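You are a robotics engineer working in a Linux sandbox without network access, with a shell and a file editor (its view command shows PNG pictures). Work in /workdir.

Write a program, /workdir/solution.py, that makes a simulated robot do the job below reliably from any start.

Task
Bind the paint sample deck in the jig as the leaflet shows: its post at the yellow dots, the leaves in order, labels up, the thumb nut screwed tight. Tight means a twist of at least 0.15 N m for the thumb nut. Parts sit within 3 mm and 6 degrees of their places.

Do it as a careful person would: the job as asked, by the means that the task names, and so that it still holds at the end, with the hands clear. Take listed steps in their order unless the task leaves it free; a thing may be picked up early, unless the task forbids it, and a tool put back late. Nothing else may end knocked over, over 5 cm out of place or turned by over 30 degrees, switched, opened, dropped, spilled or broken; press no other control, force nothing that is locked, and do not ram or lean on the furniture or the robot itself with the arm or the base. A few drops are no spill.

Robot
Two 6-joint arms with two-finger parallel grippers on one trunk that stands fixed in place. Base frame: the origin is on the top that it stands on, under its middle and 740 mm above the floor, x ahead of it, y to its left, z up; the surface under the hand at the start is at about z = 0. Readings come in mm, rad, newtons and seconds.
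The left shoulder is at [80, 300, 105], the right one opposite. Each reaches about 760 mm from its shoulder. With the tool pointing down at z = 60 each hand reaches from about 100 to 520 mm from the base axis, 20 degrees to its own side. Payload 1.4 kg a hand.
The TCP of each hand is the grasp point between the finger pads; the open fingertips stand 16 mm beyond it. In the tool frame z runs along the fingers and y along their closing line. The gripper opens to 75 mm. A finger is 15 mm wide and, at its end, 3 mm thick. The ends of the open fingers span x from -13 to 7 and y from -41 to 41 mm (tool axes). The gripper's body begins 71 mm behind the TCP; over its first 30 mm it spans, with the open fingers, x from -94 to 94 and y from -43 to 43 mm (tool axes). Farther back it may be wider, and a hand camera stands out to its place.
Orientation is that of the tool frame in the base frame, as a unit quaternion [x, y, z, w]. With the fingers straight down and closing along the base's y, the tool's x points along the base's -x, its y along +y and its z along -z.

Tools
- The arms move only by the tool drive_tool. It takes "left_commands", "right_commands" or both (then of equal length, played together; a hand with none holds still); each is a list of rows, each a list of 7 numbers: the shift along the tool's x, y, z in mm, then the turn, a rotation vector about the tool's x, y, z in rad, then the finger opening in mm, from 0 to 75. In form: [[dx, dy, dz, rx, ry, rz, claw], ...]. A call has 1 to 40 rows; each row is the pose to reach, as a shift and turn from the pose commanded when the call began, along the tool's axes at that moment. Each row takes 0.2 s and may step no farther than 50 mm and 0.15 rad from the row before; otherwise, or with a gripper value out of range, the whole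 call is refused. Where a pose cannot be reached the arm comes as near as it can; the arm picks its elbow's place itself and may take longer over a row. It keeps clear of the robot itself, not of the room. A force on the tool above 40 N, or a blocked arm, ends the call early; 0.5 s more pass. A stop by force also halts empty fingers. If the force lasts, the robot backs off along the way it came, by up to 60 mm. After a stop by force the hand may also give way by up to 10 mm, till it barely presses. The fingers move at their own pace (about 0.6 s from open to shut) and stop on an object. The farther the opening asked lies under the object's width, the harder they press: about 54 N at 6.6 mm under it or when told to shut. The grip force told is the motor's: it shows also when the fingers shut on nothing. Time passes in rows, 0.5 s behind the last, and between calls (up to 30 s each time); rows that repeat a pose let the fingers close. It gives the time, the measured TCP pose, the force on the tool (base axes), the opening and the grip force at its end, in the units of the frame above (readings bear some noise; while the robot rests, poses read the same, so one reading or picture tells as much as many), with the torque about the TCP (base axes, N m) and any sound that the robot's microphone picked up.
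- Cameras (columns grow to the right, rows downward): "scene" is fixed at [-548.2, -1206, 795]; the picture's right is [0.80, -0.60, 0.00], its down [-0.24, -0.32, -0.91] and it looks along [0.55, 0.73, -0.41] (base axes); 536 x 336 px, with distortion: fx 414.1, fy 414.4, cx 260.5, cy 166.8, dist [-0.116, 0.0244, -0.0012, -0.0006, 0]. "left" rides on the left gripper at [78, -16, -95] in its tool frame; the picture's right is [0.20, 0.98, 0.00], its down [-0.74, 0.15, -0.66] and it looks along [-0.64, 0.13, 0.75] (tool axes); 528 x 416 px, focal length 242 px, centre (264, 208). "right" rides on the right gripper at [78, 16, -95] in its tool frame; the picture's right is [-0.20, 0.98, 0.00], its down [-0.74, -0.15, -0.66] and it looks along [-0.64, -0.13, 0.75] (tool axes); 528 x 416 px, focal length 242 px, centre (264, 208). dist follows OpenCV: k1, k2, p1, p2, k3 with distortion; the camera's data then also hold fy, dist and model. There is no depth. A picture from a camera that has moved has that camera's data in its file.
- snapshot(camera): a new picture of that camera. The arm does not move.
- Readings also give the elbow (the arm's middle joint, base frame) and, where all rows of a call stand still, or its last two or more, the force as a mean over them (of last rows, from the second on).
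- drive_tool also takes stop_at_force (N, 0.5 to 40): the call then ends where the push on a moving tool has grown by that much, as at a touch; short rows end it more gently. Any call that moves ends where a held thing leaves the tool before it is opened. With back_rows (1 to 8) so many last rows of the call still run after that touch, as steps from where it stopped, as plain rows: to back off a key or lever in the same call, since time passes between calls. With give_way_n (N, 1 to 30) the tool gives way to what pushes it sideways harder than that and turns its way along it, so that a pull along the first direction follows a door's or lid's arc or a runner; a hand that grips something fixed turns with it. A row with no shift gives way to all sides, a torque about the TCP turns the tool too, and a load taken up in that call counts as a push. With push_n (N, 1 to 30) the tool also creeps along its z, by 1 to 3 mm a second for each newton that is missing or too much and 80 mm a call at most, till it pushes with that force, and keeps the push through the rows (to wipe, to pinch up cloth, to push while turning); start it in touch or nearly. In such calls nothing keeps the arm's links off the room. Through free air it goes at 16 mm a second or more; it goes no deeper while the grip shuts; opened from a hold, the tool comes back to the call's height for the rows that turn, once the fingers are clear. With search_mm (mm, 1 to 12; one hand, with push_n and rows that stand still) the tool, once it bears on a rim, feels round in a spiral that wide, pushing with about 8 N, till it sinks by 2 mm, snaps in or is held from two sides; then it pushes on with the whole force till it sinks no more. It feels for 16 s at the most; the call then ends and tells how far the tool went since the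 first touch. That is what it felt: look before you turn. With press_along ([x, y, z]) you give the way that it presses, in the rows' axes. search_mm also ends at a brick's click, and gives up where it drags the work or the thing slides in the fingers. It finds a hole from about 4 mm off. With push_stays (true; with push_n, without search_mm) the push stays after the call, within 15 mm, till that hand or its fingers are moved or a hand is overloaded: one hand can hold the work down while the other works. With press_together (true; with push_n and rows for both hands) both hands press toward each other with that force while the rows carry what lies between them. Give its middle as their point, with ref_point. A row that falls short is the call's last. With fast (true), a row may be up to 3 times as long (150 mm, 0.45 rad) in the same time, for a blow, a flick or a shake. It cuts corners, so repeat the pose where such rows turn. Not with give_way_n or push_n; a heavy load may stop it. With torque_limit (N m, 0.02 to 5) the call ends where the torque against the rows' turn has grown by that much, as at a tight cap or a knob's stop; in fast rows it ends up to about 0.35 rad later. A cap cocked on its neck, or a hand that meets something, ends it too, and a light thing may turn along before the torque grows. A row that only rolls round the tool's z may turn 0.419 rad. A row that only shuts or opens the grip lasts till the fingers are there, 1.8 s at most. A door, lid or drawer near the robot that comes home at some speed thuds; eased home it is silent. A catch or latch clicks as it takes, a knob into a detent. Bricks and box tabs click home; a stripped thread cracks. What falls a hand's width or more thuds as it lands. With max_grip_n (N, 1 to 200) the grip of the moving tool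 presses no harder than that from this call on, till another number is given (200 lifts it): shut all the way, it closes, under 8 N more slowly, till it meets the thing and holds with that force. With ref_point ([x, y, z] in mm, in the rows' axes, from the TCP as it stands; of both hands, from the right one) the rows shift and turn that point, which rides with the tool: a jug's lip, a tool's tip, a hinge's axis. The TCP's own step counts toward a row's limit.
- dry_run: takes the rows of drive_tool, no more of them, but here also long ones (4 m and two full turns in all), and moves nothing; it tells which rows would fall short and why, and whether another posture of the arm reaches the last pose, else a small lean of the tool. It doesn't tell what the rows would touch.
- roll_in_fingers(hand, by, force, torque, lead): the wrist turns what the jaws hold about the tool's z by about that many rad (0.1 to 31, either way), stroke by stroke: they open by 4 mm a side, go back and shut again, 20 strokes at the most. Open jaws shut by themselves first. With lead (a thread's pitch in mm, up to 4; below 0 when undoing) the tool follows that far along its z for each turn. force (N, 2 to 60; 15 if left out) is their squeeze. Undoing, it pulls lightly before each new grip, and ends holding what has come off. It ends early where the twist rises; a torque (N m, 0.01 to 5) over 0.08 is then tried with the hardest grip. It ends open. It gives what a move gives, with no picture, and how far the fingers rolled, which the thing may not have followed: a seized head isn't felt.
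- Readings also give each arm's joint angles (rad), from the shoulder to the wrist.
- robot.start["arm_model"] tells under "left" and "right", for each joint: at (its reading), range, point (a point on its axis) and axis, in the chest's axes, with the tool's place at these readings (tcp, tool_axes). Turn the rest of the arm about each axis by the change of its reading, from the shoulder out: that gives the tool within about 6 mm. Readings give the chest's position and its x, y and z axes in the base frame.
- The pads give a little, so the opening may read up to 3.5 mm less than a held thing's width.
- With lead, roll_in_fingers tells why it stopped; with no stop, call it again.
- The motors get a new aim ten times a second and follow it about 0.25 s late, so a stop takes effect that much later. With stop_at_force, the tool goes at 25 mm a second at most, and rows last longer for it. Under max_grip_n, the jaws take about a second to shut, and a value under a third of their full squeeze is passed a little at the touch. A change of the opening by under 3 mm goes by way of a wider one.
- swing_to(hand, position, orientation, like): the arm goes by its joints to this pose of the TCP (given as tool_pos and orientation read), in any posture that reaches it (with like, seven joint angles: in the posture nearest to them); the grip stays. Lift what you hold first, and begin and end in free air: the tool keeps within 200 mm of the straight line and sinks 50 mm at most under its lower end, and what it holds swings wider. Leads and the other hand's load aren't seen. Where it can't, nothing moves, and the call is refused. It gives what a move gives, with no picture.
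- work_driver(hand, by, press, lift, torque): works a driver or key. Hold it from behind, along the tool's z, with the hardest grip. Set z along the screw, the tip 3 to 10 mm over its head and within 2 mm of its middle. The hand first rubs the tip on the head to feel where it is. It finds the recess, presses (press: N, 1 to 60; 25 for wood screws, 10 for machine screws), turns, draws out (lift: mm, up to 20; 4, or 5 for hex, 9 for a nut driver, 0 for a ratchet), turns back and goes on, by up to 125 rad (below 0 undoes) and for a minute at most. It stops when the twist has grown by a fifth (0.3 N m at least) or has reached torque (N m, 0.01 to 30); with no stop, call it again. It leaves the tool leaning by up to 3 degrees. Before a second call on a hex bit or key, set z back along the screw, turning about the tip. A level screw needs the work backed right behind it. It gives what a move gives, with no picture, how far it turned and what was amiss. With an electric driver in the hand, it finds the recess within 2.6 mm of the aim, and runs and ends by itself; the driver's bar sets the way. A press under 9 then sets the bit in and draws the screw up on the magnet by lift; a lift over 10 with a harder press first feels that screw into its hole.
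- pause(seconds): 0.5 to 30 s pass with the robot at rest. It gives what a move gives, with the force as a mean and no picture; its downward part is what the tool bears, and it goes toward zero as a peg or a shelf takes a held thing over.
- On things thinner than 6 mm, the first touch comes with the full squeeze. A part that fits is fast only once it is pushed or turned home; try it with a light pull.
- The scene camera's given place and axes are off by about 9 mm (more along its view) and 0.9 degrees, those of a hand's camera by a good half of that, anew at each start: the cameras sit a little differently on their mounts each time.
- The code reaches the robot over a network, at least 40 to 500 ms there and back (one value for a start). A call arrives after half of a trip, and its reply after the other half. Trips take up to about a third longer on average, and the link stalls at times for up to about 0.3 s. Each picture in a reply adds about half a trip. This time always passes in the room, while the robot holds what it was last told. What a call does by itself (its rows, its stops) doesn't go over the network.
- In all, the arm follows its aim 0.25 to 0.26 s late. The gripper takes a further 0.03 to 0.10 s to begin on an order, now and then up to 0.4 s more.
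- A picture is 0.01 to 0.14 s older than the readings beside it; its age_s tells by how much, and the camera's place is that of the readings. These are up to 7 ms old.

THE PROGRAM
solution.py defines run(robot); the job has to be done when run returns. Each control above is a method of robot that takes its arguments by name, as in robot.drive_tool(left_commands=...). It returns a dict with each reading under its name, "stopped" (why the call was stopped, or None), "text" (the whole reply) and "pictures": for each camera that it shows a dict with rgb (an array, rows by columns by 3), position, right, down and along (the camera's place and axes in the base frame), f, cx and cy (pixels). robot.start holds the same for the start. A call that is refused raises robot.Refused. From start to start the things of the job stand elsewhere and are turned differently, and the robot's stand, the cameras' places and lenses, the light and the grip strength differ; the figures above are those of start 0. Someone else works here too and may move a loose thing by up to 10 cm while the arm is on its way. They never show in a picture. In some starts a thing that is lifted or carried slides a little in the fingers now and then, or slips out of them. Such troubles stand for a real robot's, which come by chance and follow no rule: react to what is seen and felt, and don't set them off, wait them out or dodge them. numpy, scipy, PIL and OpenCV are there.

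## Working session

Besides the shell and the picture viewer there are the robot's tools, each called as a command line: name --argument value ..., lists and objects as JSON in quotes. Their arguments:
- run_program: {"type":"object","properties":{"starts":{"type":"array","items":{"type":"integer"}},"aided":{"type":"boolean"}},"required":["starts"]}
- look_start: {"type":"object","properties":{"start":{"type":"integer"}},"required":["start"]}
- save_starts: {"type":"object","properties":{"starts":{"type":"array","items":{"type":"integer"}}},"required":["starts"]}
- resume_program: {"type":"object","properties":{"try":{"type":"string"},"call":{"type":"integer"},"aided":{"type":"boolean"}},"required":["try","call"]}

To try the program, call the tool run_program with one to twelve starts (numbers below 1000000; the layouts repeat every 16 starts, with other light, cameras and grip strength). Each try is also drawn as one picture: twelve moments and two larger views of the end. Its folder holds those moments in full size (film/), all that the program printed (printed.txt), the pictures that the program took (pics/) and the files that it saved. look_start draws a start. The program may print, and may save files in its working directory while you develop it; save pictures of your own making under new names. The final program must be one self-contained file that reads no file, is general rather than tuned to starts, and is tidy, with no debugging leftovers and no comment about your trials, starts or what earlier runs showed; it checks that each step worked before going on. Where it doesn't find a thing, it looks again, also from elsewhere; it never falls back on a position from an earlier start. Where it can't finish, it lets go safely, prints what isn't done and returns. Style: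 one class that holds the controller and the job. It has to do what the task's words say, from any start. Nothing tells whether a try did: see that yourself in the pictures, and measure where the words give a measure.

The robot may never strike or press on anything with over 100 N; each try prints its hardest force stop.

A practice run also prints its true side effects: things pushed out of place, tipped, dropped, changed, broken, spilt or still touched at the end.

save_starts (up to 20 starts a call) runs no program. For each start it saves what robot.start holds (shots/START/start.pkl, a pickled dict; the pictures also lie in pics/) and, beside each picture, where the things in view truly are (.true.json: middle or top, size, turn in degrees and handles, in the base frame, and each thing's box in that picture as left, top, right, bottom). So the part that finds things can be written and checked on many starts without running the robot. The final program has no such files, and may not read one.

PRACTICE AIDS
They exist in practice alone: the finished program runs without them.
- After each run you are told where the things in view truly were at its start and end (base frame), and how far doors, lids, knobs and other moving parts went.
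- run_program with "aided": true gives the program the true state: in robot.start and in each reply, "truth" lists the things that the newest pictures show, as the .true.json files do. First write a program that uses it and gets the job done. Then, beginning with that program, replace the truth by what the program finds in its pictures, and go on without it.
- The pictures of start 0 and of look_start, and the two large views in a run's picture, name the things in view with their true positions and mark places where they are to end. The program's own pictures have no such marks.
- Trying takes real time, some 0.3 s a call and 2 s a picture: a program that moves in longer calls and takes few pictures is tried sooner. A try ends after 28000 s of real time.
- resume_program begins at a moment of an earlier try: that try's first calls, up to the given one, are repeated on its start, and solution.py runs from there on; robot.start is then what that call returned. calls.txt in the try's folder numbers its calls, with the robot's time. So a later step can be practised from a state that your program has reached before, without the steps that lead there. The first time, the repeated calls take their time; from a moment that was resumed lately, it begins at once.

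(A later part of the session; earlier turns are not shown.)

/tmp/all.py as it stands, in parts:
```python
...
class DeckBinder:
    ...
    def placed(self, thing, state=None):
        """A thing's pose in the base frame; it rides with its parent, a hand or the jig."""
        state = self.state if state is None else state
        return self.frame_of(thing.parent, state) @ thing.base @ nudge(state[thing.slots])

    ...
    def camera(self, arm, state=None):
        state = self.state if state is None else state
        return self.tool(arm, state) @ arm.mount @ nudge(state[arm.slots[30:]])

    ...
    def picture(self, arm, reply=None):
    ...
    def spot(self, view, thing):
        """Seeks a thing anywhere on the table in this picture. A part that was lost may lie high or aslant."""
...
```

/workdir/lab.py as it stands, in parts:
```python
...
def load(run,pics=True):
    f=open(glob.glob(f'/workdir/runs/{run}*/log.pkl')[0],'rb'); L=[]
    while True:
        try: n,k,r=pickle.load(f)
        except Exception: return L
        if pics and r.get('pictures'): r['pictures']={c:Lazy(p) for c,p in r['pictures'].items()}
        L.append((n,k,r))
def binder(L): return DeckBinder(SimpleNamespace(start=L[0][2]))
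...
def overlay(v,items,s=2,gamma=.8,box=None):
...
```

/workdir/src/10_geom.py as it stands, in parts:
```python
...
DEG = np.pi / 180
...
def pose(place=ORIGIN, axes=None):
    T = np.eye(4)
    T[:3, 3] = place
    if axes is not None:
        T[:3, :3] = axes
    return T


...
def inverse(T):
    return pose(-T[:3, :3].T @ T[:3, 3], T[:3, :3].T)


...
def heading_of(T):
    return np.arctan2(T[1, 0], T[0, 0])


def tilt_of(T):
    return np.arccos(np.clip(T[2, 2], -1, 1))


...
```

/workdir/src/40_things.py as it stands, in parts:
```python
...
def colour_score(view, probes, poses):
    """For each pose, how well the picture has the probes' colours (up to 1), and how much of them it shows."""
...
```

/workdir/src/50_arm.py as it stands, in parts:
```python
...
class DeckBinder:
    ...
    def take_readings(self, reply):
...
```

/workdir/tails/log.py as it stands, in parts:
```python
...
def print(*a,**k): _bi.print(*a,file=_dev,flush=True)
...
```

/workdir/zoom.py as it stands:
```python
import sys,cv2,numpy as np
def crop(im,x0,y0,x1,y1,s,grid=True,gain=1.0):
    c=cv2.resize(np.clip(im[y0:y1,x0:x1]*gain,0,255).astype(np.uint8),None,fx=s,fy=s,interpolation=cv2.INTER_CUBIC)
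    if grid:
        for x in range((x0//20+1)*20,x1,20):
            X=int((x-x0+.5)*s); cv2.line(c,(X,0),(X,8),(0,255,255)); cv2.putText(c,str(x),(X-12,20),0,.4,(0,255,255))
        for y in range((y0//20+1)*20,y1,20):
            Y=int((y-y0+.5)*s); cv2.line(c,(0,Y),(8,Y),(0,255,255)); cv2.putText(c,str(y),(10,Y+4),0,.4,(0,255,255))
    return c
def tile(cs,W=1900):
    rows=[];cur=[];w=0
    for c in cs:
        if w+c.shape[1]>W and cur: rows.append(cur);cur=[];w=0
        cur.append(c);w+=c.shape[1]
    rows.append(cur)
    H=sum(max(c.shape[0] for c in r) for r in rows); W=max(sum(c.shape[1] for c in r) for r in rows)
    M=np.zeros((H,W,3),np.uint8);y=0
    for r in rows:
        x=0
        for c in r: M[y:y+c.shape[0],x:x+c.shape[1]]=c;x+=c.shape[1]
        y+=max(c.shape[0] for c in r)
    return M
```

```bash
cd /workdir && cat src/72_plan.py src/74_hand.py
```

```text
    # ------------------------------------------------------------ planning

    def seat(self, thing):
        """The pose at which a part belongs."""
        jig, height = self.placed(self.jig), JIG_BED + THICK * len(self.stack) + thing.height
        if thing is self.back:
            return jig @ flat(0, 0, height)
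        x, y, _ = (inverse(jig) @ self.placed(self.post))[:3, 3]
        return jig @ flat(x, y, height) if thing.round else jig @ flat(x, y, height, y / 115) @ flat(-POST_X, 0, 0)

    def offset(self, thing):
        """How far from their places a part's hole and its other end are, in the jig's axes."""
        points = np.array([(x * (not thing.round), 0, -thing.height) for x in (POST_X, -POST_X)])
        return carry(inverse(self.seat(thing)) @ self.placed(thing), points) - points

    def sits(self, thing):
        """Whether a part lies in its place; the nut may still be at the start of the thread."""
        off = self.offset(thing)
        if thing is self.nut:
            return length((off[0] - 3 * UP) / (3.5, 3.5, 6)) < 1 and tilt_of(self.placed(thing)) < 12 * DEG
        if thing is self.back and off[:, 2].max() > 1.5 + 0.4 * thing.tries:
            return False
        return (length(off / (2.5, 2.5, 4.5)) < (1, 1.4)).all()

    def facing(self, arm, thing, T, grip, lead=0.0):
        """The tool's pose that holds a part at a pose; round parts are turned as suits the arm."""
        if not thing.round:
            return T @ grip
        dx, dy = T[:2, 3] - arm.point[0, :2]
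        return T @ flat(0, 0, 0, np.arctan2(dy, dx) + lead + np.pi - heading_of(T @ grip)) @ grip

    def grips(self, thing, T, awkward=False):
        """The arms and the tool poses (in its frame) with which to hold a part that lies at a pose, best first.

        For a part that lies awkwardly there are more, in an order that varies from try to try.
        """
        plate = thing is not self.back and not thing.round
        usual = (POST_X, 20) if thing is self.back else (0, -11) if thing is self.nut else (0, -4.5) if thing.round else (18, -5)
        places = (18, 34, 0, -20, -40, 52, -56, 70, -70) if awkward and plate else usual[:1]
        inward, hand, options = unit((self.placed(self.jig) - T)[:2, 3]), hand_points(thing.width + GAP)[::3], []
        for arm, x, rise, heading, pitch in itertools.product(
                self.arms, places, (0, 2.7)[:1 + awkward], range(0, 360, 180 if plate else 20), range(0, 36, 5)):
            grip = pointing_down(x, 0, usual[1] + rise, heading * DEG, pitch * DEG) @ pose(-TIP)
            tool = T @ grip
            stretch = length(tool[:2, 3] - arm.point[0, :2])
            cost = stretch / 100 + abs(pitch - 9) / 10 + 8 * abs(tool[2, 1]) + tool[:2, 0] @ inward + abs(x - usual[0]) / 30 + rise / 2
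            cost += intrusion(carry(tool, hand)).clip(0).sum() / 15 + (thing is self.back) * np.cos(heading * DEG) ** 2
            if stretch < 620:
                options.append((cost + awkward * thing.tries * self.random.random(), arm, grip))
        return [option[1:] for option in sorted(options, key=lambda option: option[0])]

    def obstacles(self, thing):
        return [other for other in (self.jig, *self.parts[len(self.stack):]) if other.base is not None and other is not thing]

    def gap(self, points, thing):
        """How near points come to any thing but this one."""
        return min(distance_to(other.shape, carry(inverse(self.placed(other)), points)).min() for other in self.obstacles(thing))

    def can_take(self, arm, thing, tool, margin, opening=GAP, room=1.0):
        """Whether the arm reaches a tool pose, the hand keeping off the table, other things and the robot itself."""
        wide, shut = (carry(tool, hand_points(thing.width + extra)) for extra in (opening, -6))
        if wide[:, 2].min() < -6 or self.gap(wide, thing) < room or self.gap(shut, thing) < room - 1.5:
            return False
        if not self.reaches(arm, tool, raised(tool, 25), margin=margin):
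            return False
        back = inverse(forward(arm, arm.q + arm.lag)[0])
        steps = (step_of(back @ forward(arm, self.posture(arm, raised(tool, height)))[0]) for height in (60, -5))
        reply = self.robot.dry_run(**{arm.name + "_commands": [[*map(float, step), OPEN] for step in steps]})
        if "every row" not in reply["text"]: print("  dry", reply["text"][:100])  # DEV
        return "row 2: the arm would meet the robot" not in reply["text"]

    def can_seat(self, arm, thing, grip, margin):
        """Whether the arm brings a part into its place with this grip, the fingers passing the jig's guides."""
        tool = self.facing(arm, thing, self.seat(thing), grip)
        hand = carry(inverse(self.placed(self.jig)) @ raised(tool, 4), hand_points(thing.width + GAP - 4))
        return distance_to(self.jig.shape, hand).min() > 0 and self.reaches(
            arm, tool, raised(tool, 42 - THICK * len(self.stack)), margin=margin)

    def sweep(self, arm, grip):
        """The leads between which an arm can turn the nut on the post with this grip."""
        ends = []
        for step in (10 * DEG, -10 * DEG):
            lead = 0.0
            while abs(lead) < 105 * DEG and self.reaches(
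                    arm, self.facing(arm, self.nut, raised(self.seat(self.nut), 10), grip, lead + step), margin=3 * DEG):
                lead += step
            ends.append(lead)
        return ends

    def direct_grip(self, thing, T, margin):
        """An arm and a grip that bring a part from a pose straight into the jig, if there are any."""
        return next(((arm, grip) for arm, grip in self.grips(thing, T)
                     if self.can_seat(arm, thing, grip, margin) and self.can_take(arm, thing, T @ grip, margin)), None)

    def plan(self, thing):
        """An arm, a grip and an opening with which to take a part: for the way into the jig, or else to lay it down better."""
        T = self.placed(thing)
        direct = thing.tries < 3 and (self.direct_grip(thing, T, 5 * DEG) or self.direct_grip(thing, T, 3 * DEG))
        if direct:
            return *direct, GAP
        grips = self.grips(thing, T, True)
        for margin, opening, room in ((5, GAP, 1.0), (3, 11.0, 1.0), (2, 11.0, -1.0), (1, 9.0, -2.5)):
            for arm, grip in grips:
                if self.can_take(arm, thing, T @ grip, margin * DEG, opening, room):
                    return arm, grip, opening
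        raise RuntimeError(f"the {thing.name} is out of reach")

    def stage(self, arm, thing):
        """The tool's pose at a free place on the table, if may be one from which the held part can go into the jig."""
        grip, ahead, free = self.in_hand(arm), heading_of(self.placed(self.jig)), []
        outline = ring(0, 0, 0, 30) if thing.round else np.r_[border(80, 30), grid((-10, 45, 4), (-45, 45))]
        places = [flat(x, y, thing.height, ahead + heading * DEG) for x in range(170, 351, 30) for y in range(-80, 81, 20)
                  for heading in ((0,) if thing.round else range(-180, 180, 30))]
        for T in sorted(places, key=lambda T: length(T[:2, 3] - (250, -30)) + 40 * abs(wrap(heading_of(T) - ahead))):
            points, tool = carry(T, outline), self.facing(arm, thing, T, grip)
            if (np.abs(points[:, :2] - (265, -10)) < (140, 112)).all() and self.gap(points + 3 * UP, thing) > 8 and self.reaches(
                    arm, tool, raised(tool, 20), margin=3 * DEG):
                if self.direct_grip(thing, T, 5 * DEG):
                    return tool
                free.append(tool)
                if len(free) > 25:
                    break
        return free[0] if free else arm.source

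    # ------------------------------------------------------------ handling

    def fingers(self, arm, width, force=SQUEEZE):
        arm.aim = width
        self.take_readings(self.robot.drive_tool(**{arm.name + "_commands": [[0.0] * 6 + [float(width)]] * 3}, max_grip_n=force))

    def in_hand(self, arm):
        """The tool's pose in the frame of the part that it holds."""
        return inverse(self.placed(arm.held)) @ self.tool(arm)

    def pick(self, thing):
        arm, grip, opening = self.plan(thing)
        print("  plan", arm.name, round(heading_of(self.placed(thing) @ grip) / DEG % 360 - 180), round(180 - tilt_of(grip) / DEG), self.placed(thing)[:3, 3], round(tilt_of(self.placed(thing)) / DEG), carry(grip, TIP).round(), opening)  # DEV

        def goal(height=0.0):
            return raised(self.placed(thing) @ grip, height)

        if goal()[1, 3] / arm.point[0, 1] < 0.6:
            self.make_room(arm)
        rise = 24.0 if thing is self.back else 14.0
        self.travel(arm, goal(rise + 35), width=thing.width + opening)
        self.loosen(thing, SHIFTED)
        if not self.look(arm, thing):
            self.lose(thing, "isn't where it was")
        if self.sits(thing) or not self.reaches(arm, goal(), margin=DEG):
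            return
        thing.tries += 1
        self.slide(arm, goal(rise), 8)
        if not self.look(arm, thing):
            self.lose(thing, "isn't where it was")
        self.settle(arm, goal(rise), TIP, 1.5, 3, 2 * DEG, 3)
        self.slide(arm, goal(), 4, touching=True)
        if carry(goal(), TIP)[2] > 2:
            self.settle(arm, goal(), TIP, 2.0, 1.2, 3 * DEG, 2)
        else:
            self.sink(arm, TIP, (self.tool(arm) - goal())[2, 3] + 1.5)
        e = step_of(inverse(goal()) @ self.tool(arm)) / (1, 1, 1, DEG, DEG, DEG)  # DEV
        self.fingers(arm, 0)
        if abs(arm.width - thing.width + 1.5) > 3.5:
            print("  width", arm.width, e)  # DEV
            self.fingers(arm, thing.width + opening)
            self.lose(thing, "didn't come between the fingers")
        arm.held, arm.source = thing, self.tool(arm)
        self.assume(thing, self.placed(thing), SHIFTED * (1, 1, 1, 3, 3, 2), arm)
        self.slide(arm, raised(self.tool(arm), 30), 8)
        fit = self.watch(arm, "lifted")[0]
        print("  grip", e.round(1), arm.width, "in hand", (step_of(inverse(grip) @ self.in_hand(arm)) / (1, 1, 1, DEG, DEG, DEG)).round(1), fit and round(fit.quality, 2))  # DEV

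    def let_go(self, arm, parent=None):
        thing, arm.held = arm.held, None
        self.fingers(arm, thing.width + GAP - 4)
        self.assume(thing, self.placed(thing), SHIFTED * (1, 1, 1.5, 2, 2, 1), parent)
        self.slide(arm, raised(self.tool(arm), 45), 8)

    def lay_down(self, arm, tool):
        print("  stage", tool[:3, 3], heading_of(tool) / DEG)  # DEV
        self.make_room(arm)
        self.travel(arm, raised(tool, 20))
        self.slide(arm, tool, 4, touching=True)
        self.let_go(arm)

    def prospect(self, arm, tool):
        """How much of the jig and the post the camera would see past the held part, from this pose of the tool."""
        to_camera = inverse(self.camera(arm))
        held = [(arm.held.shape, to_camera @ self.placed(arm.held))]
        to_camera = to_camera @ self.tool(arm) @ inverse(tool)
        return sum(weight * len(visible_edges(arm.view, thing.shape, to_camera @ self.placed(thing), held))
                   for thing, weight in ((self.jig, 1), (self.post, 10)) if thing.base is not None)

    def expect_post(self, tip):
        """Takes the post's tip to be near a place, within the play that the jig leaves to the back cover."""
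        x, y, _ = np.clip(carry(inverse(self.placed(self.jig)), tip) - (POST_X, 0, 0), -1, 1)
        self.assume(self.post, self.placed(self.jig) @ flat(POST_X + x, y, JIG_BED + THICK + POST_HEIGHT), (0.6, 0.6, 0.2, 0, 0, 0), self.jig)

    def watch(self, arm, tag=""):
        """Learns from one picture where the part that is due, the jig and the post are; gives their fits."""
        self.loosen(self.due, 0.1 * SHIFTED)
        view = self.picture(arm)
        fits = [self.track(view, thing) if thing.base is not None else None for thing in (self.due, self.jig, self.post)]
        if arm.held and not fits[0]:
            fits[0] = self.regain(view, arm.held)
        self.report(tag, fits)  # DEV
        return fits

    def approach(self, arm, goal, top):
        """Brings the held part over the jig, after a look from beside it. Makes sure of both."""
        thing = arm.held
        self.make_room(arm)
        self.travel(arm, max((goal(top + 22, (0, y)) for y in (0, -35, 35, -60, 60)), key=lambda tool: self.prospect(arm, tool)))
        self.loosen(self.jig, SHIFTED * LEVEL)
        seen, jig, _ = self.watch(arm, "aside")
        if not jig or jig.colour < 0.45:
            self.lose(self.jig, "isn't where it was")
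        require(self.can_seat(arm, thing, self.in_hand(arm), DEG), f"the {thing.name} has shifted in the fingers")
        self.slide(arm, goal(top + 10 + 10 * (not seen)), 10)
        if not self.watch(arm, "over")[0] and not seen:
            self.lay_down(arm, self.stage(arm, thing))
            raise RuntimeError(f"the {thing.name} wasn't to be seen in the fingers")

    def put_in(self, arm):
        """Lowers the held part into the jig; the nut is started on its thread."""
        thing = arm.held
        bottom = np.array([0 if thing.round else POST_X, 0, -thing.height])
        entry = JIG_STOP - JIG_BED if thing is self.back else POST_HEIGHT - THICK * (len(self.stack) - 1)
        depth = PILOT if thing is self.nut else min(entry, 8.0)
        first, last = self.sweep(arm, self.in_hand(arm)) if thing is self.nut else (0.0, 0.0)
        bias = np.zeros(3)

        def goal(height, aside=(0, 0)):
            return self.facing(arm, thing, self.seat(thing) @ pose((*aside, height) - bias), self.in_hand(arm), 0.7 * first)

        self.approach(arm, goal, JIG_TOP - JIG_BED if thing is self.back else entry)
        outward = unit((self.sink_way(arm, TIP) @ self.seat(thing)[:3, :3])[:2])
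        aims = [0.3 * outward] + [1.1 * turn(a * DEG * UP)[:2, :2] @ outward for a in (0, 120, 240)]
        if thing is self.back:
            self.settle(arm, goal(JIG_TOP - JIG_BED + 6), carry(inverse(self.in_hand(arm)), (-58, 0, 0)), 1.5, 3, 1.5 * DEG, 4)
            self.slide(arm, goal(entry + 9), 4)
            self.watch(arm, "low")
            aims = [(-0.5, 0), (-1.5, 0), (0.5, 0)]
        # The nut sinks too little to judge by eye alone, so it first feels for the height of the post's tip.
        feeler = -3.5 * outward
        for aim in [feeler] * (thing is self.nut) + aims:
            for _ in range(3):
                point = carry(inverse(self.in_hand(arm)), bottom)
                way = self.sink_way(arm, point)
                self.settle(arm, pose(5 * way) @ goal(entry - 0.5, aim), point, 0.55, 2.0, 1.5 * DEG, 8)
                self.watch(arm, "aim")
                off = self.offset(thing)[0] + bias
                miss = (off - (off[2] - entry + 0.5) * way @ self.seat(thing)[:3, :3])[:2] - aim
                print("        miss", miss.round(1))  # DEV
                if length(miss) < 0.75:
                    break
            self.sink(arm, point, off[2] - entry + depth + 3)
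            if thing is self.back:
                self.slide(arm, goal(-2, (2.2, 0)), 2, touching=True)
            self.loosen(thing, 0.5 * SHIFTED)
            self.loosen(self.jig, 0.2 * SHIFTED * LEVEL)
            self.watch(arm, "sunk")
            off = self.offset(thing) + bias
            if aim is not feeler and (off[:, 2].max() < 2.4 + 0.3 * thing.tries if thing is self.back else off[0, 2] < entry - 0.6 * depth):
                break
            # Where the part came to rest tells how far off its distance from the camera was judged.
            sight = carry(inverse(self.seat(thing)), self.camera(arm)[:3, 3]) - bottom - off[0]
            bias += sight / sight[2] * np.clip(entry - 0.4 - off[0, 2], -2.5, 2.5) * (thing is not self.back)
            print("  FELT" if aim is feeler else "  MISS", bias)  # DEV
            self.sink(arm, point, -depth - 6)
            self.watch(arm, "up")
        else:
            raise RuntimeError(f"the {thing.name} won't go in")
        if thing is self.nut:
            self.wind(arm, self.in_hand(arm), last, entry - depth - bias[2], PRESS, torque_limit=TWIST)
        elif thing is not self.back:
            self.slide(arm, goal(1), 3, touching=True)
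        self.let_go(arm, self.jig)
        self.loosen(self.jig, 0.5 * SHIFTED * LEVEL)
        if thing is not self.back:
            self.expect_post(self.placed(self.post)[:3, 3])
        if not self.watch(arm, "done")[0]:
            self.lose(thing, "isn't to be seen in the jig")

    def accept(self, thing):
        """Counts a part that sits in its place to the stack."""
        self.assume(thing, self.seat(thing) if thing is not self.back else self.placed(thing), 0.1 * SHIFTED, self.jig)
        self.stack.append(thing)
        if thing is self.back:
            self.expect_post(carry(self.placed(thing), (POST_X, 0, POST_HEIGHT)))
        if not thing.round:
            self.jig.shape = jig_shape(len(self.stack))
            self.jig.probes = [(colour, 0.7 * weight, points) for colour, weight, points in JIG_PROBES] + [
                (colour, 0.3 * weight, points + (JIG_BED + THICK * len(self.stack)) * UP) for colour, weight, points in thing.probes]

    # ------------------------------------------------------------ the nut

    def lead_of(self, arm):
        dx, dy = self.seat(self.nut)[:2, 3] - arm.point[0, :2]
        return wrap(heading_of(self.tool(arm)) - np.pi - np.arctan2(dy, dx))

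    def wind(self, arm, grip, last, height, press=0.0, **options):
        """Swings the tool round the post to a lead, as for a nut at a height over its seat. Gives the twist on the wrist.

        Joints that hardly move get no lead for their friction, and the command lies lower by press, so that the deck stays down.
        """
        first, place, postures = self.lead_of(arm), raised(self.seat(self.nut), height), [arm.q]
        for lead in np.linspace(first, last, int(abs(last - first) / (8 * DEG)) + 2)[1:]:
            postures.append(self.posture(arm, self.facing(arm, self.nut, place, grip, lead), postures[-1], MARGIN / 3))
        lags = arm.band.mean(0) + 0.4 * (arm.band[1] - arm.band[0]) * np.tanh(np.diff(postures, axis=0) / (0.5 * DEG))
        lags[:, 1] -= press / self.point_rates(arm, TIP)[2, 1]
        reply = self.send(arm, list(np.clip(postures[1:] + lags, arm.low + 1e-3, arm.high - 1e-3)), **options)
        return reply[arm.name + "_wrist_torque"] @ forward(arm, arm.q)[0][:3, 2]

    def tighten(self):
        """Turns the nut down stroke by stroke, until it lies on the washer and withstands the twist."""
        nut, opening = self.nut, self.nut.width + GAP - 4
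        grips = [pointing_down(0, 0, -10, 0, pitch * DEG) @ pose(-TIP * UP) for pitch in (0, 3, 6, 10, 15, 20, 25, 30)]
        (first, last), arm, grip = max(((self.sweep(arm, grip), arm, grip) for grip in grips for arm in self.arms),
                                       key=lambda option: option[0][0] - option[0][1] + tilt_of(option[2]))
        print("  tighten", arm.name, first / DEG, last / DEG, round(180 - tilt_of(grip) / DEG))  # DEV
        require(first - last > 30 * DEG, "the thumb nut can't be turned where it is")

        def goal(height):
            return self.facing(arm, nut, raised(self.seat(nut), height), grip, first)

        self.make_room(arm)
        self.travel(arm, goal(28), width=opening)
        self.loosen(self.jig, SHIFTED * LEVEL)
        if not self.watch(arm, "above")[1]:
            self.lose(self.jig, "isn't where it was")
        self.slide(arm, goal(max(self.offset(nut)[0, 2], 0.0)), 4)
        idle = []
        for _ in range(int(9 * 2 * np.pi / (first - last))):
            self.loosen(nut, 0.5 * SHIFTED)
            if not self.watch(arm, "stroke")[0] or not self.sits(nut):
                self.lose(nut, "isn't on the post")
            height = max(self.offset(nut)[0, 2], 0.0)
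            self.settle(arm, goal(height), TIP * UP, 1.2, 2.0, 2 * DEG, 3)
            self.fingers(arm, 0, FIRM if height < 3.5 else SQUEEZE)
            require(abs(arm.width - nut.width + 2) < 3.5, "the thumb nut didn't come between the fingers")
            twist = -self.wind(arm, grip, first - 10 * DEG, height, PRESS) - max(idle, default=0.15) if height < 3.5 else 0.0
            print("      width", arm.width, "twist", round(twist, 2), "idle", np.round(idle[-1:], 2))  # DEV
            if twist < 0.8 * TWIST:
                self.wind(arm, grip, last, height, PRESS, torque_limit=float(np.clip(TWIST - twist, 0.15, TWIST)))
            self.fingers(arm, opening)
            if twist >= 0.8 * TWIST:
                self.slide(arm, raised(self.tool(arm), 45), 8)
                self.watch(arm, "tight")  # DEV
                return self.accept(nut)
            idle.append(abs(self.wind(arm, grip, first, height)))
        raise RuntimeError("the thumb nut doesn't get tight")

    # ------------------------------------------------------------ the job

    def advance(self, thing):
        """Takes the next step toward having a part in its place."""
        self.find(self.jig)
        arm = next((arm for arm in self.arms if arm.held), None)
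        if arm and self.can_seat(arm, thing, self.in_hand(arm), 2 * DEG):
            self.put_in(arm)
        elif arm:
            self.lay_down(arm, self.stage(arm, thing))
        elif thing.base is None:
            self.find(thing)
        elif not self.sits(thing):
            self.pick(thing)
        elif thing is self.nut:
            self.tighten()
        else:
            self.accept(thing)

    def add(self, thing):
        """Brings a part into its place, starting anew from how things are after each trouble."""
        self.due = thing
        for _ in range(STEPS):
            try:
                self.advance(thing)
            except (RuntimeError, self.robot.Refused) as trouble:
                print(f"Trouble: {trouble}.")
                print("   at", self.robot.n)  # DEV
            if thing in self.stack:
                return True
        return False

    def bind(self):
        for arm in self.arms:
            self.picture(arm, self.robot.start)
        if all(self.add(part) for part in self.parts):
            print("The deck is bound and the thumb nut is tight.")
        else:
            print("Not done:", ", ".join(part.name for part in self.parts if part not in self.stack))
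        for arm in self.arms:
            with contextlib.suppress(RuntimeError, self.robot.Refused):
                if arm.held:
                    self.lay_down(arm, arm.source)
            with contextlib.suppress(RuntimeError, self.robot.Refused):
                self.park(arm)


def run(robot):
    DeckBinder(robot).bind()
```

```bash
cd /workdir && cat tails/log.py tails/j3.py t21.py lab.py ed.py sp.py ov.py pre.sh calls.py
```

```text
import pickle as _pk, traceback as _tb, time as _time
np.set_printoptions(precision=2,suppress=True,linewidth=200)
class Logger:
    def __init__(s,r):
        s.r=r; s._l={}; s.start=r.start; s.Refused=r.Refused; s.f=open('log.pkl','wb'); s.n=0; s.t=r.start.get('time_s',0); s.truth={}; s.put('start',{},r.start)
    def put(s,name,kw,rep):
        d=dict(rep)
        if d.get('pictures'): d['pictures']={c:{**p,'rgb':cv2.imencode('.png',np.ascontiguousarray(p['rgb']),[cv2.IMWRITE_PNG_COMPRESSION,1])[1].tobytes()} for c,p in d['pictures'].items()}
        s.t=d.get('time_s',s.t); s.last={**getattr(s,'_l',{}),**rep} if name!='start' else dict(rep); s._l=s.last
        tr=d.get('truth') or []
        for t in (tr['things'] if isinstance(tr,dict) else tr): s.truth[t['name']]=t
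        _pk.dump((name,kw,d),s.f); s.f.flush()
    def __getattr__(s,name):
        def call(**kw):
            try: rep=getattr(s.r,name)(**kw)
            except s.Refused as e:
                s.put(name,kw,{'refused':str(e)}); print('REFUSED',name,str(e)[:200]); raise
            s.n+=1; s.put(name,kw,rep)
            if rep.get('stopped'): print('  #%d STOP'%s.n,name,str(rep['stopped'])[:160])
            return rep
        return call
import builtins as _bi, base64 as _b64
_dev=open('dev.txt','w')
def print(*a,**k): _bi.print(*a,file=_dev,flush=True)
def say(*a): print(*a); _bi.print(*a)
def restore(R,blob):
    b=DeckBinder.__new__(DeckBinder); b.__dict__.update(_pk.loads(_b64.b64decode(blob))); b.robot=R
    for t,(n,shape,probes) in zip(b.things,THINGS):
        if t is not b.jig: t.shape,t.probes=shape,probes
    return b
def _report(b,tag,fits):
    th=b.due; e=step_of(inverse(b.seat(th))@b.placed(th)); o=b.offset(th)
    entry=JIG_STOP-JIG_BED if th is b.back else POST_HEIGHT-THICK*(len(b.stack)-1)
    t=getattr(b.robot,'truth',{}).get({'washer':'black washer'}.get(th.name,th.name.replace(' leaf',' sample leaf')))
    print('   ',b.robot.n,tag,' '.join('%d/%d/%d'%(len(f.index),f.quality*100,f.colour*100) if f else '-' for f in fits),(o[0]-(0,0,entry*(tag in('aside','over','low','aim','sunk','up')))).round(1),(e[3:5] if th.round else e[3:])/DEG//.1*.1,*((t['centre'],t['yaw']) if t else ()))
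DeckBinder.report=_report
_add=DeckBinder.add
def _add2(b,thing):
    print(thing.name,'call',b.robot.n,'t',round(b.robot.t),'cpu',round(_time.process_time()))
    return _add(b,thing)
DeckBinder.add=_add2
def run(robot):
    R=Logger(robot)
    try: DeckBinder(R).bind()
    except Exception: say(_tb.format_exc()[-900:])
    print('END call',R.n,'t',round(R.t),'cpu',round(_time.process_time()))
from lab import *
# spot() on the first survey pictures of all whole runs: hits, misses and false finds
import collections,gc
C=collections.Counter(); half=int(sys.argv[1])
runs=[d.split('/')[-1] for d in sorted(glob.glob('runs/*_start*')) if glob.glob(d+'/log.pkl')][half::2]
for run in runs:
    try:
        L=load(run)
        if 'arm_model' not in L[0][2] or L[0][2]['time_s']>0: continue
    except Exception: continue
    lay=int(run.split('start')[1])%16; tr={}
    for f in glob.glob(f'shots/{lay}/**/*.true.json',recursive=True):
        d=json.load(open(f)); tr.update({NAMES.get(t['name'],t['name'].replace(' sample','')):t for t in (d['things'] if isinstance(d,dict) else d)})
    b=binder(L)
    for a in b.arms: b.picture(a,L[0][2])
    n=0
    for c,(name,k,r) in enumerate(L[1:260],1):
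        if 'left_tool_pos' in r:
            b.take_readings(r)
            if min(a.width for a in b.arms)<20: break
        if name!='snapshot' or k['camera']=='scene': continue
        arm=b.arms[k['camera']=='right']
        if b.tool(arm)[2,3]<110: continue
        n+=1
        if n>9: break
        t2=truth_of(L[:c+1]); tr.update(t2); v=b.picture(arm,r); st=b.state.copy(),b.spread.copy()
        for t in (b.jig,b.back,b.washer,b.nut,b.parts[1+c%8]):
            ok=b.spot(v,t); P=b.placed(t) if ok else None; t.base=None; b.state,b.spread=st[0].copy(),st[1].copy()
            if t.name not in tr: C['unknown',ok]+=1; continue
            T=true_pose(tr[t.name],t.name); tc=inverse(b.camera(arm)); vis=colour_score(v,t.probes,(tc@T)[None])[1][0]>0.9 and length((tc@T)[:3,3])<(320 if t.round else 420)
            key=t.name.split()[-1] if t is not b.back else 'back'
            if ok and (length((P-T)[:2,3])>35 or (not t.round and abs(wrap(heading_of(P)-heading_of(T)))>.4)): C[key,'false']+=1; print('FALSE',run,c,t.name,P[:3,3].round(),round(tilt_of(P)/DEG),round(heading_of(P)/DEG),T[:3,3].round(),round(heading_of(T)/DEG),flush=True)
            elif ok: C[key,'hit']+=1
            elif vis: C[key,'miss']+=1; print('miss',run,c,t.name,round(length((tc@T)[:3,3])),flush=True)
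print(sorted(C.items()))
import pickle,glob,json,sys,time
open('/tmp/all.py','w').write(''.join(open(_f).read() for _f in sorted(glob.glob('/workdir/src/*.py')))); exec(compile(open('/tmp/all.py').read(),'/tmp/all.py','exec'))
from zoom import crop,tile
np.set_printoptions(precision=2,suppress=True,linewidth=200)
class Lazy(dict):
    def __getitem__(s,k):
        v=dict.__getitem__(s,k); return cv2.imdecode(np.frombuffer(v,np.uint8),1) if k=='rgb' else v
def load(run,pics=True):
    f=open(glob.glob(f'/workdir/runs/{run}*/log.pkl')[0],'rb'); L=[]
    while True:
        try: n,k,r=pickle.load(f)
        except Exception: return L
        if pics and r.get('pictures'): r['pictures']={c:Lazy(p) for c,p in r['pictures'].items()}
        L.append((n,k,r))
def binder(L): return DeckBinder(SimpleNamespace(start=L[0][2]))
def show(rgb,s=1,gamma=.8): return cv2.resize((255*(np.asarray(rgb)[::-1,::-1,::-1]/255)**gamma).astype(np.uint8),None,fx=s,fy=s,interpolation=cv2.INTER_CUBIC)
def overlay(v,items,s=2,gamma=.8,box=None):
    im=cv2.resize((255*(v.rgb[...,::-1]/255)**gamma).astype(np.uint8),None,fx=s,fy=s,interpolation=cv2.INTER_CUBIC)
    for it in items:
        sh,T=it[:2]
        if len(it)>2 and it[2] is not None: i,good=it[2].index,it[2].good
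        else: i=visible_edges(v,sh,T); good=np.ones(len(i))*2
        for u,g in zip(project(v,carry(T,sh.point[i])),good): cv2.circle(im,tuple(((u+.5)*s*16-8).astype(int)),12,[(0,0,255),(0,255,0),(255,255,0)][int(g)],-1,cv2.LINE_AA,4)
    im=im[::-1,::-1]
    if box is not None: im=im[max(0,int(box[1]*s)):int(box[3]*s),max(0,int(box[0]*s)):int(box[2]*s)]
    return im.copy()
def first(f):
    r=pickle.load(open(f+'/log.pkl','rb'))[2]
    for p in r['pictures'].values(): p['rgb']=cv2.imdecode(np.frombuffer(p['rgb'],np.uint8),1)
    return r
NAMES={'binding jig':'jig','black washer':'washer'}
def truth_of(L):
    T={}
    for n,k,r in L:
        tr=r.get('truth') or []
        for t in (tr['things'] if isinstance(tr,dict) else tr): T[NAMES.get(t['name'],t['name'].replace(' sample',''))]=t
    return T
def true_pose(t,name):
    x,y,z=t['centre']; h=(t['yaw']+90)*DEG
    if name=='jig': return flat(x,y,0,h)
    return flat(x,y,{'back cover':z-16.5,'thumb nut':z+6.5}.get(name,z+1),h)
class Replay:
    class Refused(Exception): pass
    class End(BaseException): pass
    def __init__(s,L,stop=10**9): s.L=L; s.start=L[0][2]; s.n=0; s.stop=stop; s.last={}; s.truth={}; s.t=0
    def __getattr__(s,name):
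        def call(**k):
            if s.n+1>=len(s.L) or s.n>=s.stop: raise s.End()
            s.n+=1; n,kw,r=s.L[s.n]
            if n!=name: print('DIVERGED at',s.n,n,name); raise s.End()
            s.t=r.get('time_s',s.t); tr=r.get('truth') or []; s.truth.update({t['name']:t for t in (tr['things'] if isinstance(tr,dict) else tr)}); s.last={**s.last,**r}; return r
        return call
def replay(run,stop=10**9,quiet=True,src=None):
    """re-runs the try's own program on its log up to call stop; gives the binder and the log"""
    import io,contextlib,os
    L=load(run); code=open(src or glob.glob(f'/workdir/runs/{run}*/solution.py')[0]).read(); g={'__name__':'sol'}; exec(compile(code.replace("open('dev.txt','w')","__import__('sys').stdout" if not quiet else "open('/dev/null','w')"),'sol','exec'),g); R=Replay(L,stop); g['Logger']=lambda r:r; box=[]
    init=g['DeckBinder'].__init__
    def grab(s,r): box.append(s); init(s,r)
    g['DeckBinder'].__init__=grab
    if 'restore' in g:
        rs=g['restore']
        def grab2(*a): box.append(rs(*a)); return box[-1]
        g['restore']=grab2
    with contextlib.redirect_stdout(io.StringIO() if quiet else sys.stdout):
        try: g['run'](R)
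        except (Replay.End,SystemExit): pass
    return box[0],L

def freeze(b):
    d=dict(b.__dict__); d.pop('robot'); keep=[(a,a.view) for a in b.arms]; sh=[(t,t.shape,t.probes) for t in b.things]
    for a in b.arms: a.view=None
    for t in b.things: t.shape=None
    s=pickle.dumps(d)
    for a,v in keep: a.view=v
    for t,x,p in sh: t.shape=x
    return s
def thaw(s):
    b=DeckBinder.__new__(DeckBinder); b.__dict__.update(pickle.loads(s))
    for t,(n,shape,probes) in zip(b.things,THINGS):
        t.shape=shape
        if t is not b.jig: t.probes=probes
    b.jig.shape=jig_shape(min(9,len(b.stack))); return b
_cache={}
def states(run):
    """binder states just before each snapshot of a run (cached), and its log"""
    import os,io,contextlib
    if run in _cache: return _cache[run]
    L=load(run); f='/tmp/st_%s.pkl'%run
    if not os.path.exists(f):
        S={}; box=[]
        class Rec(Replay):
            def __getattr__(s,name):
                c=Replay.__getattr__(s,name)
                def call(**k):
                    if name=='snapshot': S[s.n+1]=freeze(box[0]); __import__('gc').collect()
                    return c(**k)
                return call
        code=open(glob.glob(f'/workdir/runs/{run}*/solution.py')[0]).read(); g={'__name__':'sol'}; exec(compile(code.replace("open('dev.txt','w')","open('/dev/null','w')"),'sol','exec'),g); R=Rec(L,int(os.environ.get('STOP',10**9))); g['Logger']=lambda r:r
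        init=g['DeckBinder'].__init__
        def grab(s,r): box.append(s); init(s,r)
        g['DeckBinder'].__init__=grab
        if 'restore' in g:
            rs=g['restore']
            def grab2(*a): box.append(rs(*a)); return box[-1]
            g['restore']=grab2
        try: g['run'](R)
        except (Replay.End,SystemExit): pass
        pickle.dump(S,open(f,'wb'))
    _cache[run]=pickle.load(open(f,'rb')),L
    return _cache[run]
def at(run,c):
    """binder before picture c, the arm, the view and the truth so far"""
    S,L=states(run); b=thaw(S[c]); arm=b.arms[L[c][1]['camera']=='right']; return b,arm,b.picture(arm,L[c][2]),truth_of(L[:c+1])
def sub(f,a,b,n=1):
    f='/workdir/src/'+f; s=open(f).read(); assert s.count(a)>=1,(f,a); open(f,'w').write(s.replace(a,b) if n==0 else s.replace(a,b,n))
def between(f,a,b,new):
    f='/workdir/src/'+f; s=open(f).read(); i=s.index(a); j=s.index(b,i) if b else len(s); open(f,'w').write(s[:i]+new+s[j:])
from lab import *
# sp.py run name calls...: what spot() does with a thing in these pictures
run,name=sys.argv[1:3]; ims=[]
for c in map(int,sys.argv[3:]):
    b,arm,v,tr=at(run,c); t=next(t for t in b.things if t.name.startswith(name)); tr=truth_of(states(run)[1][:c+1]); tc=inverse(b.camera(arm))
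    ff=b.fit_thing; out=[]
    def spy(view,thing,start,spread,coarse,reach=5):
        f=ff(view,thing,start,spread,coarse,reach); out.append(((inverse(tc)@start)[:2,3].round(),f and ((inverse(tc)@f.pose)[:3,3].round(),len(f.index),round(f.quality,2),round(f.colour,2),round(f.shown,2)))); return f
    b.fit_thing=spy; t.base=None; ok=b.spot(v,t); print(c,ok,ok and b.placed(t)[:3,3].round(),out)
    T=tc@true_pose(tr[t.name],t.name) if t.name in tr else None
    im=overlay(v,[(t.shape,tc@b.placed(t))] if ok else [],1)
    lk=(likeness(v.past_load,t.probes[0][0])[::-1,::-1,None]*127+128).astype(np.uint8).repeat(3,2)
    if T is not None: print('   at truth',[np.round(colour_score(v.past_load,[p],T[None]),2).ravel() for p in t.probes])
    ims.append(np.vstack([im,lk]))
cv2.imwrite('v/a.png',np.hstack(ims))
from lab import *
# ov.py run:call ... : believed poses before the picture (cyan) of due part, jig, post; true pose (magenta) of the due part
ims=[]; s=1.25
for a in sys.argv[1:]:
    if ':' in a: run,a=a.split(':')
    c=int(a); b,arm,v,tr=at(run,c); tc=inverse(b.camera(arm))
    im=overlay(v,[(t.shape,tc@b.placed(t)) for t in (b.due,b.jig,b.post) if t.base is not None and (t.parent is not b.jig or b.jig.base is not None)],s)
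    cv2.putText(im,f'{run[-3:]}:{c}',(5,18),0,.6,(0,255,255),2); ims.append(im)
n=3 if len(ims)>4 else 2
while len(ims)%n: ims.append(0*ims[0])
cv2.imwrite('v/a.png',np.vstack([np.hstack(ims[i:i+n]) for i in range(0,len(ims),n)]))
#!/bin/bash
# caches the states of the given runs, two at a time
cd /workdir; printf '%s\n' "$@" | OMP_NUM_THREADS=1 xargs -P2 -I{} python3 -c "from lab import *; states('{}')"
from lab import *
# calls.py run a b [arm]
L=load(sys.argv[1],False); nm=sys.argv[4] if len(sys.argv)>4 else 'left'
for c in range(int(sys.argv[2]),int(sys.argv[3])+1):
    n,k,r=L[c]
    if nm+'_tool_pos' not in r: print(c,n,r.get('refused','')); continue
    rows=k.get(nm+'_commands',[]); T=DeckBinder.read_pose(r,nm)
    print(c,n[:5],len(rows),np.round(rows[-1],2) if rows else '',r[nm+'_tool_pos'],'h%.1f t%.1f'%(heading_of(T)/DEG%360-180,180-tilt_of(T)/DEG),'F',r[nm+'_wrist_force'],'M',r[nm+'_wrist_torque'][2],'w',r[nm+'_width'],(r['stopped'] or '')[:40])
```

```bash
cd /workdir && cat > t22.py <<'E'
from lab import *
# t22.py run:call:name ... spot() diagnostics on survey pictures without cached states
ims=[]
for a in sys.argv[1:]:
    run,c,name=a.split(':'); c=int(c); L=load(run); b=binder(L)
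    for x in b.arms: b.picture(x,L[0][2])
    for n,k,r in L[1:c]:
        if 'left_tool_pos' in r: b.take_readings(r)
    arm=b.arms[L[c][1]['camera']=='right']; v=b.picture(arm,L[c][2]); t=next(t for t in b.things if t.name.startswith(name)); tc=inverse(b.camera(arm))
    ff=b.fit_thing; out=[]
    def spy(view,thing,start,spread,coarse,reach=5):
        f=ff(view,thing,start,spread,coarse,reach)
        if f: P=inverse(tc)@f.pose; print('  ',P[:3,3].round(),round(heading_of(P)/DEG),round(tilt_of(P)/DEG),len(f.index),round(f.quality,2),round(f.colour,2),round(f.shown,2),round(f.merit,3),[np.round(colour_score(v.past_load,[p],f.pose[None]),2).ravel() for p in t.probes])
        return f
    b.fit_thing=spy; print(a); ok=b.spot(v,t); print(ok,ok and b.placed(t)[:3,3].round())
    ims.append(overlay(v,[(t.shape,inverse(b.camera(arm))@b.placed(t))] if ok else [],1))
while len(ims)%3: ims.append(0*ims[0])
cv2.imwrite('v/a.png',np.vstack([np.hstack(ims[i:i+3]) for i in range(0,len(ims),3)]))
E
timeout 300 python3 t22.py 012_start2:6:back 022_start215:10:back 008_start98:6:back 008_start107:10:thumb 010_start2:4:yellow 022_start208:4:yellow
```

```text
012_start2:6:back
   [ 163. -245.    2.] -95 5 237 0.77 0.66 1.0 0.31 [array([0.45, 0.45], dtype=float32), array([0.36, 0.4 ], dtype=float32), array([-0.15,  0.15], dtype=float32)]
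   [ 163. -245.    2.] 85 4 235 0.97 0.78 1.0 0.517 [array([0.45, 0.45], dtype=float32), array([0.36, 0.4 ], dtype=float32), array([-0.03,  0.15], dtype=float32)]
   [ 110. -340.   13.] 117 1 61 0.51 0.69 0.44 0.094 [array([0.18, 0.25], dtype=float32), array([0.12, 0.19], dtype=float32), array([0., 0.], dtype=float32)]
True [ 161. -247.    6.]
022_start215:10:back
   [ 115. -106.    7.] -103 1 238 0.87 0.81 0.91 0.438 [array([0.39, 0.4 ], dtype=float32), array([0.36, 0.36], dtype=float32), array([-0.01,  0.15], dtype=float32)]
   [ 115. -105.    4.] 76 5 239 0.77 0.66 0.91 0.295 [array([0.4, 0.4], dtype=float32), array([0.35, 0.36], dtype=float32), array([-0.15,  0.15], dtype=float32)]
   [121. -67.  -5.] -103 15 217 0.53 0.48 0.8 0.102 [array([0.2, 0.4], dtype=float32), array([0.24, 0.35], dtype=float32), array([-0.06,  0.06], dtype=float32)]
True [ 113. -104.   10.]
008_start98:6:back
   [ 141. -215.    7.] 81 3 165 0.65 0.77 0.73 0.234 [array([0.22, 0.33], dtype=float32), array([0.19, 0.25], dtype=float32), array([0.15, 0.15], dtype=float32)]
   [ 140. -204.   17.] -101 12 113 0.68 0.64 0.56 0.183 [array([0.16, 0.33], dtype=float32), array([0.2 , 0.23], dtype=float32), array([-0.,  0.], dtype=float32)]
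   [  94. -116.   35.] -10 2 116 0.6 0.73 0.42 0.144 [array([0.1 , 0.13], dtype=float32), array([0.09, 0.15], dtype=float32), array([0.12, 0.15], dtype=float32)]
True [ 139. -224.   13.]
008_start107:10:thumb
   [ 296. -203.   20.] -87 34 32 0.94 0.55 1.0 0.348 [array([0.1 , 0.55], dtype=float32), array([0.45, 0.45], dtype=float32)]
   [ 297. -217.   16.] 107 15 69 0.52 0.24 1.0 0.053 [array([-0.16,  0.55], dtype=float32), array([0.4 , 0.45], dtype=float32)]
True [ 295. -204.   18.]
010_start2:4:yellow
   [ 547. -199.   22.] -88 6 240 0.59 0.81 1.0 0.233 [array([0.44, 0.45], dtype=float32), array([0.19, 0.35], dtype=float32), array([0.1, 0.1], dtype=float32), array([0.09, 0.1 ], dtype=float32)]
True [ 544. -200.   17.]
022_start208:4:yellow
   [ 554. -193.   17.] -89 9 240 0.57 0.73 1.0 0.196 [array([0.42, 0.45], dtype=float32), array([0.11, 0.35], dtype=float32), array([0.1, 0.1], dtype=float32), array([0.1, 0.1], dtype=float32)]
   [ 545. -180.   25.] -90 7 240 0.5 0.51 1.0 0.105 [array([0.25, 0.45], dtype=float32), array([0.15, 0.35], dtype=float32), array([0.1, 0.1], dtype=float32), array([0.01, 0.1 ], dtype=float32)]
   [ 557. -239.   15.] 91 10 159 0.54 0.63 0.66 0.124 [array([0.37, 0.4 ], dtype=float32), array([0.03, 0.24], dtype=float32), array([0.01, 0.01], dtype=float32), array([0.01, 0.01], dtype=float32)]
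   [ 551. -209.   19.] -90 8 220 0.54 0.51 0.9 0.116 [array([0.28, 0.42], dtype=float32), array([0.18, 0.28], dtype=float32), array([0. , 0.1], dtype=float32), array([0. , 0.1], dtype=float32)]
True [ 552. -194.   15.]
```

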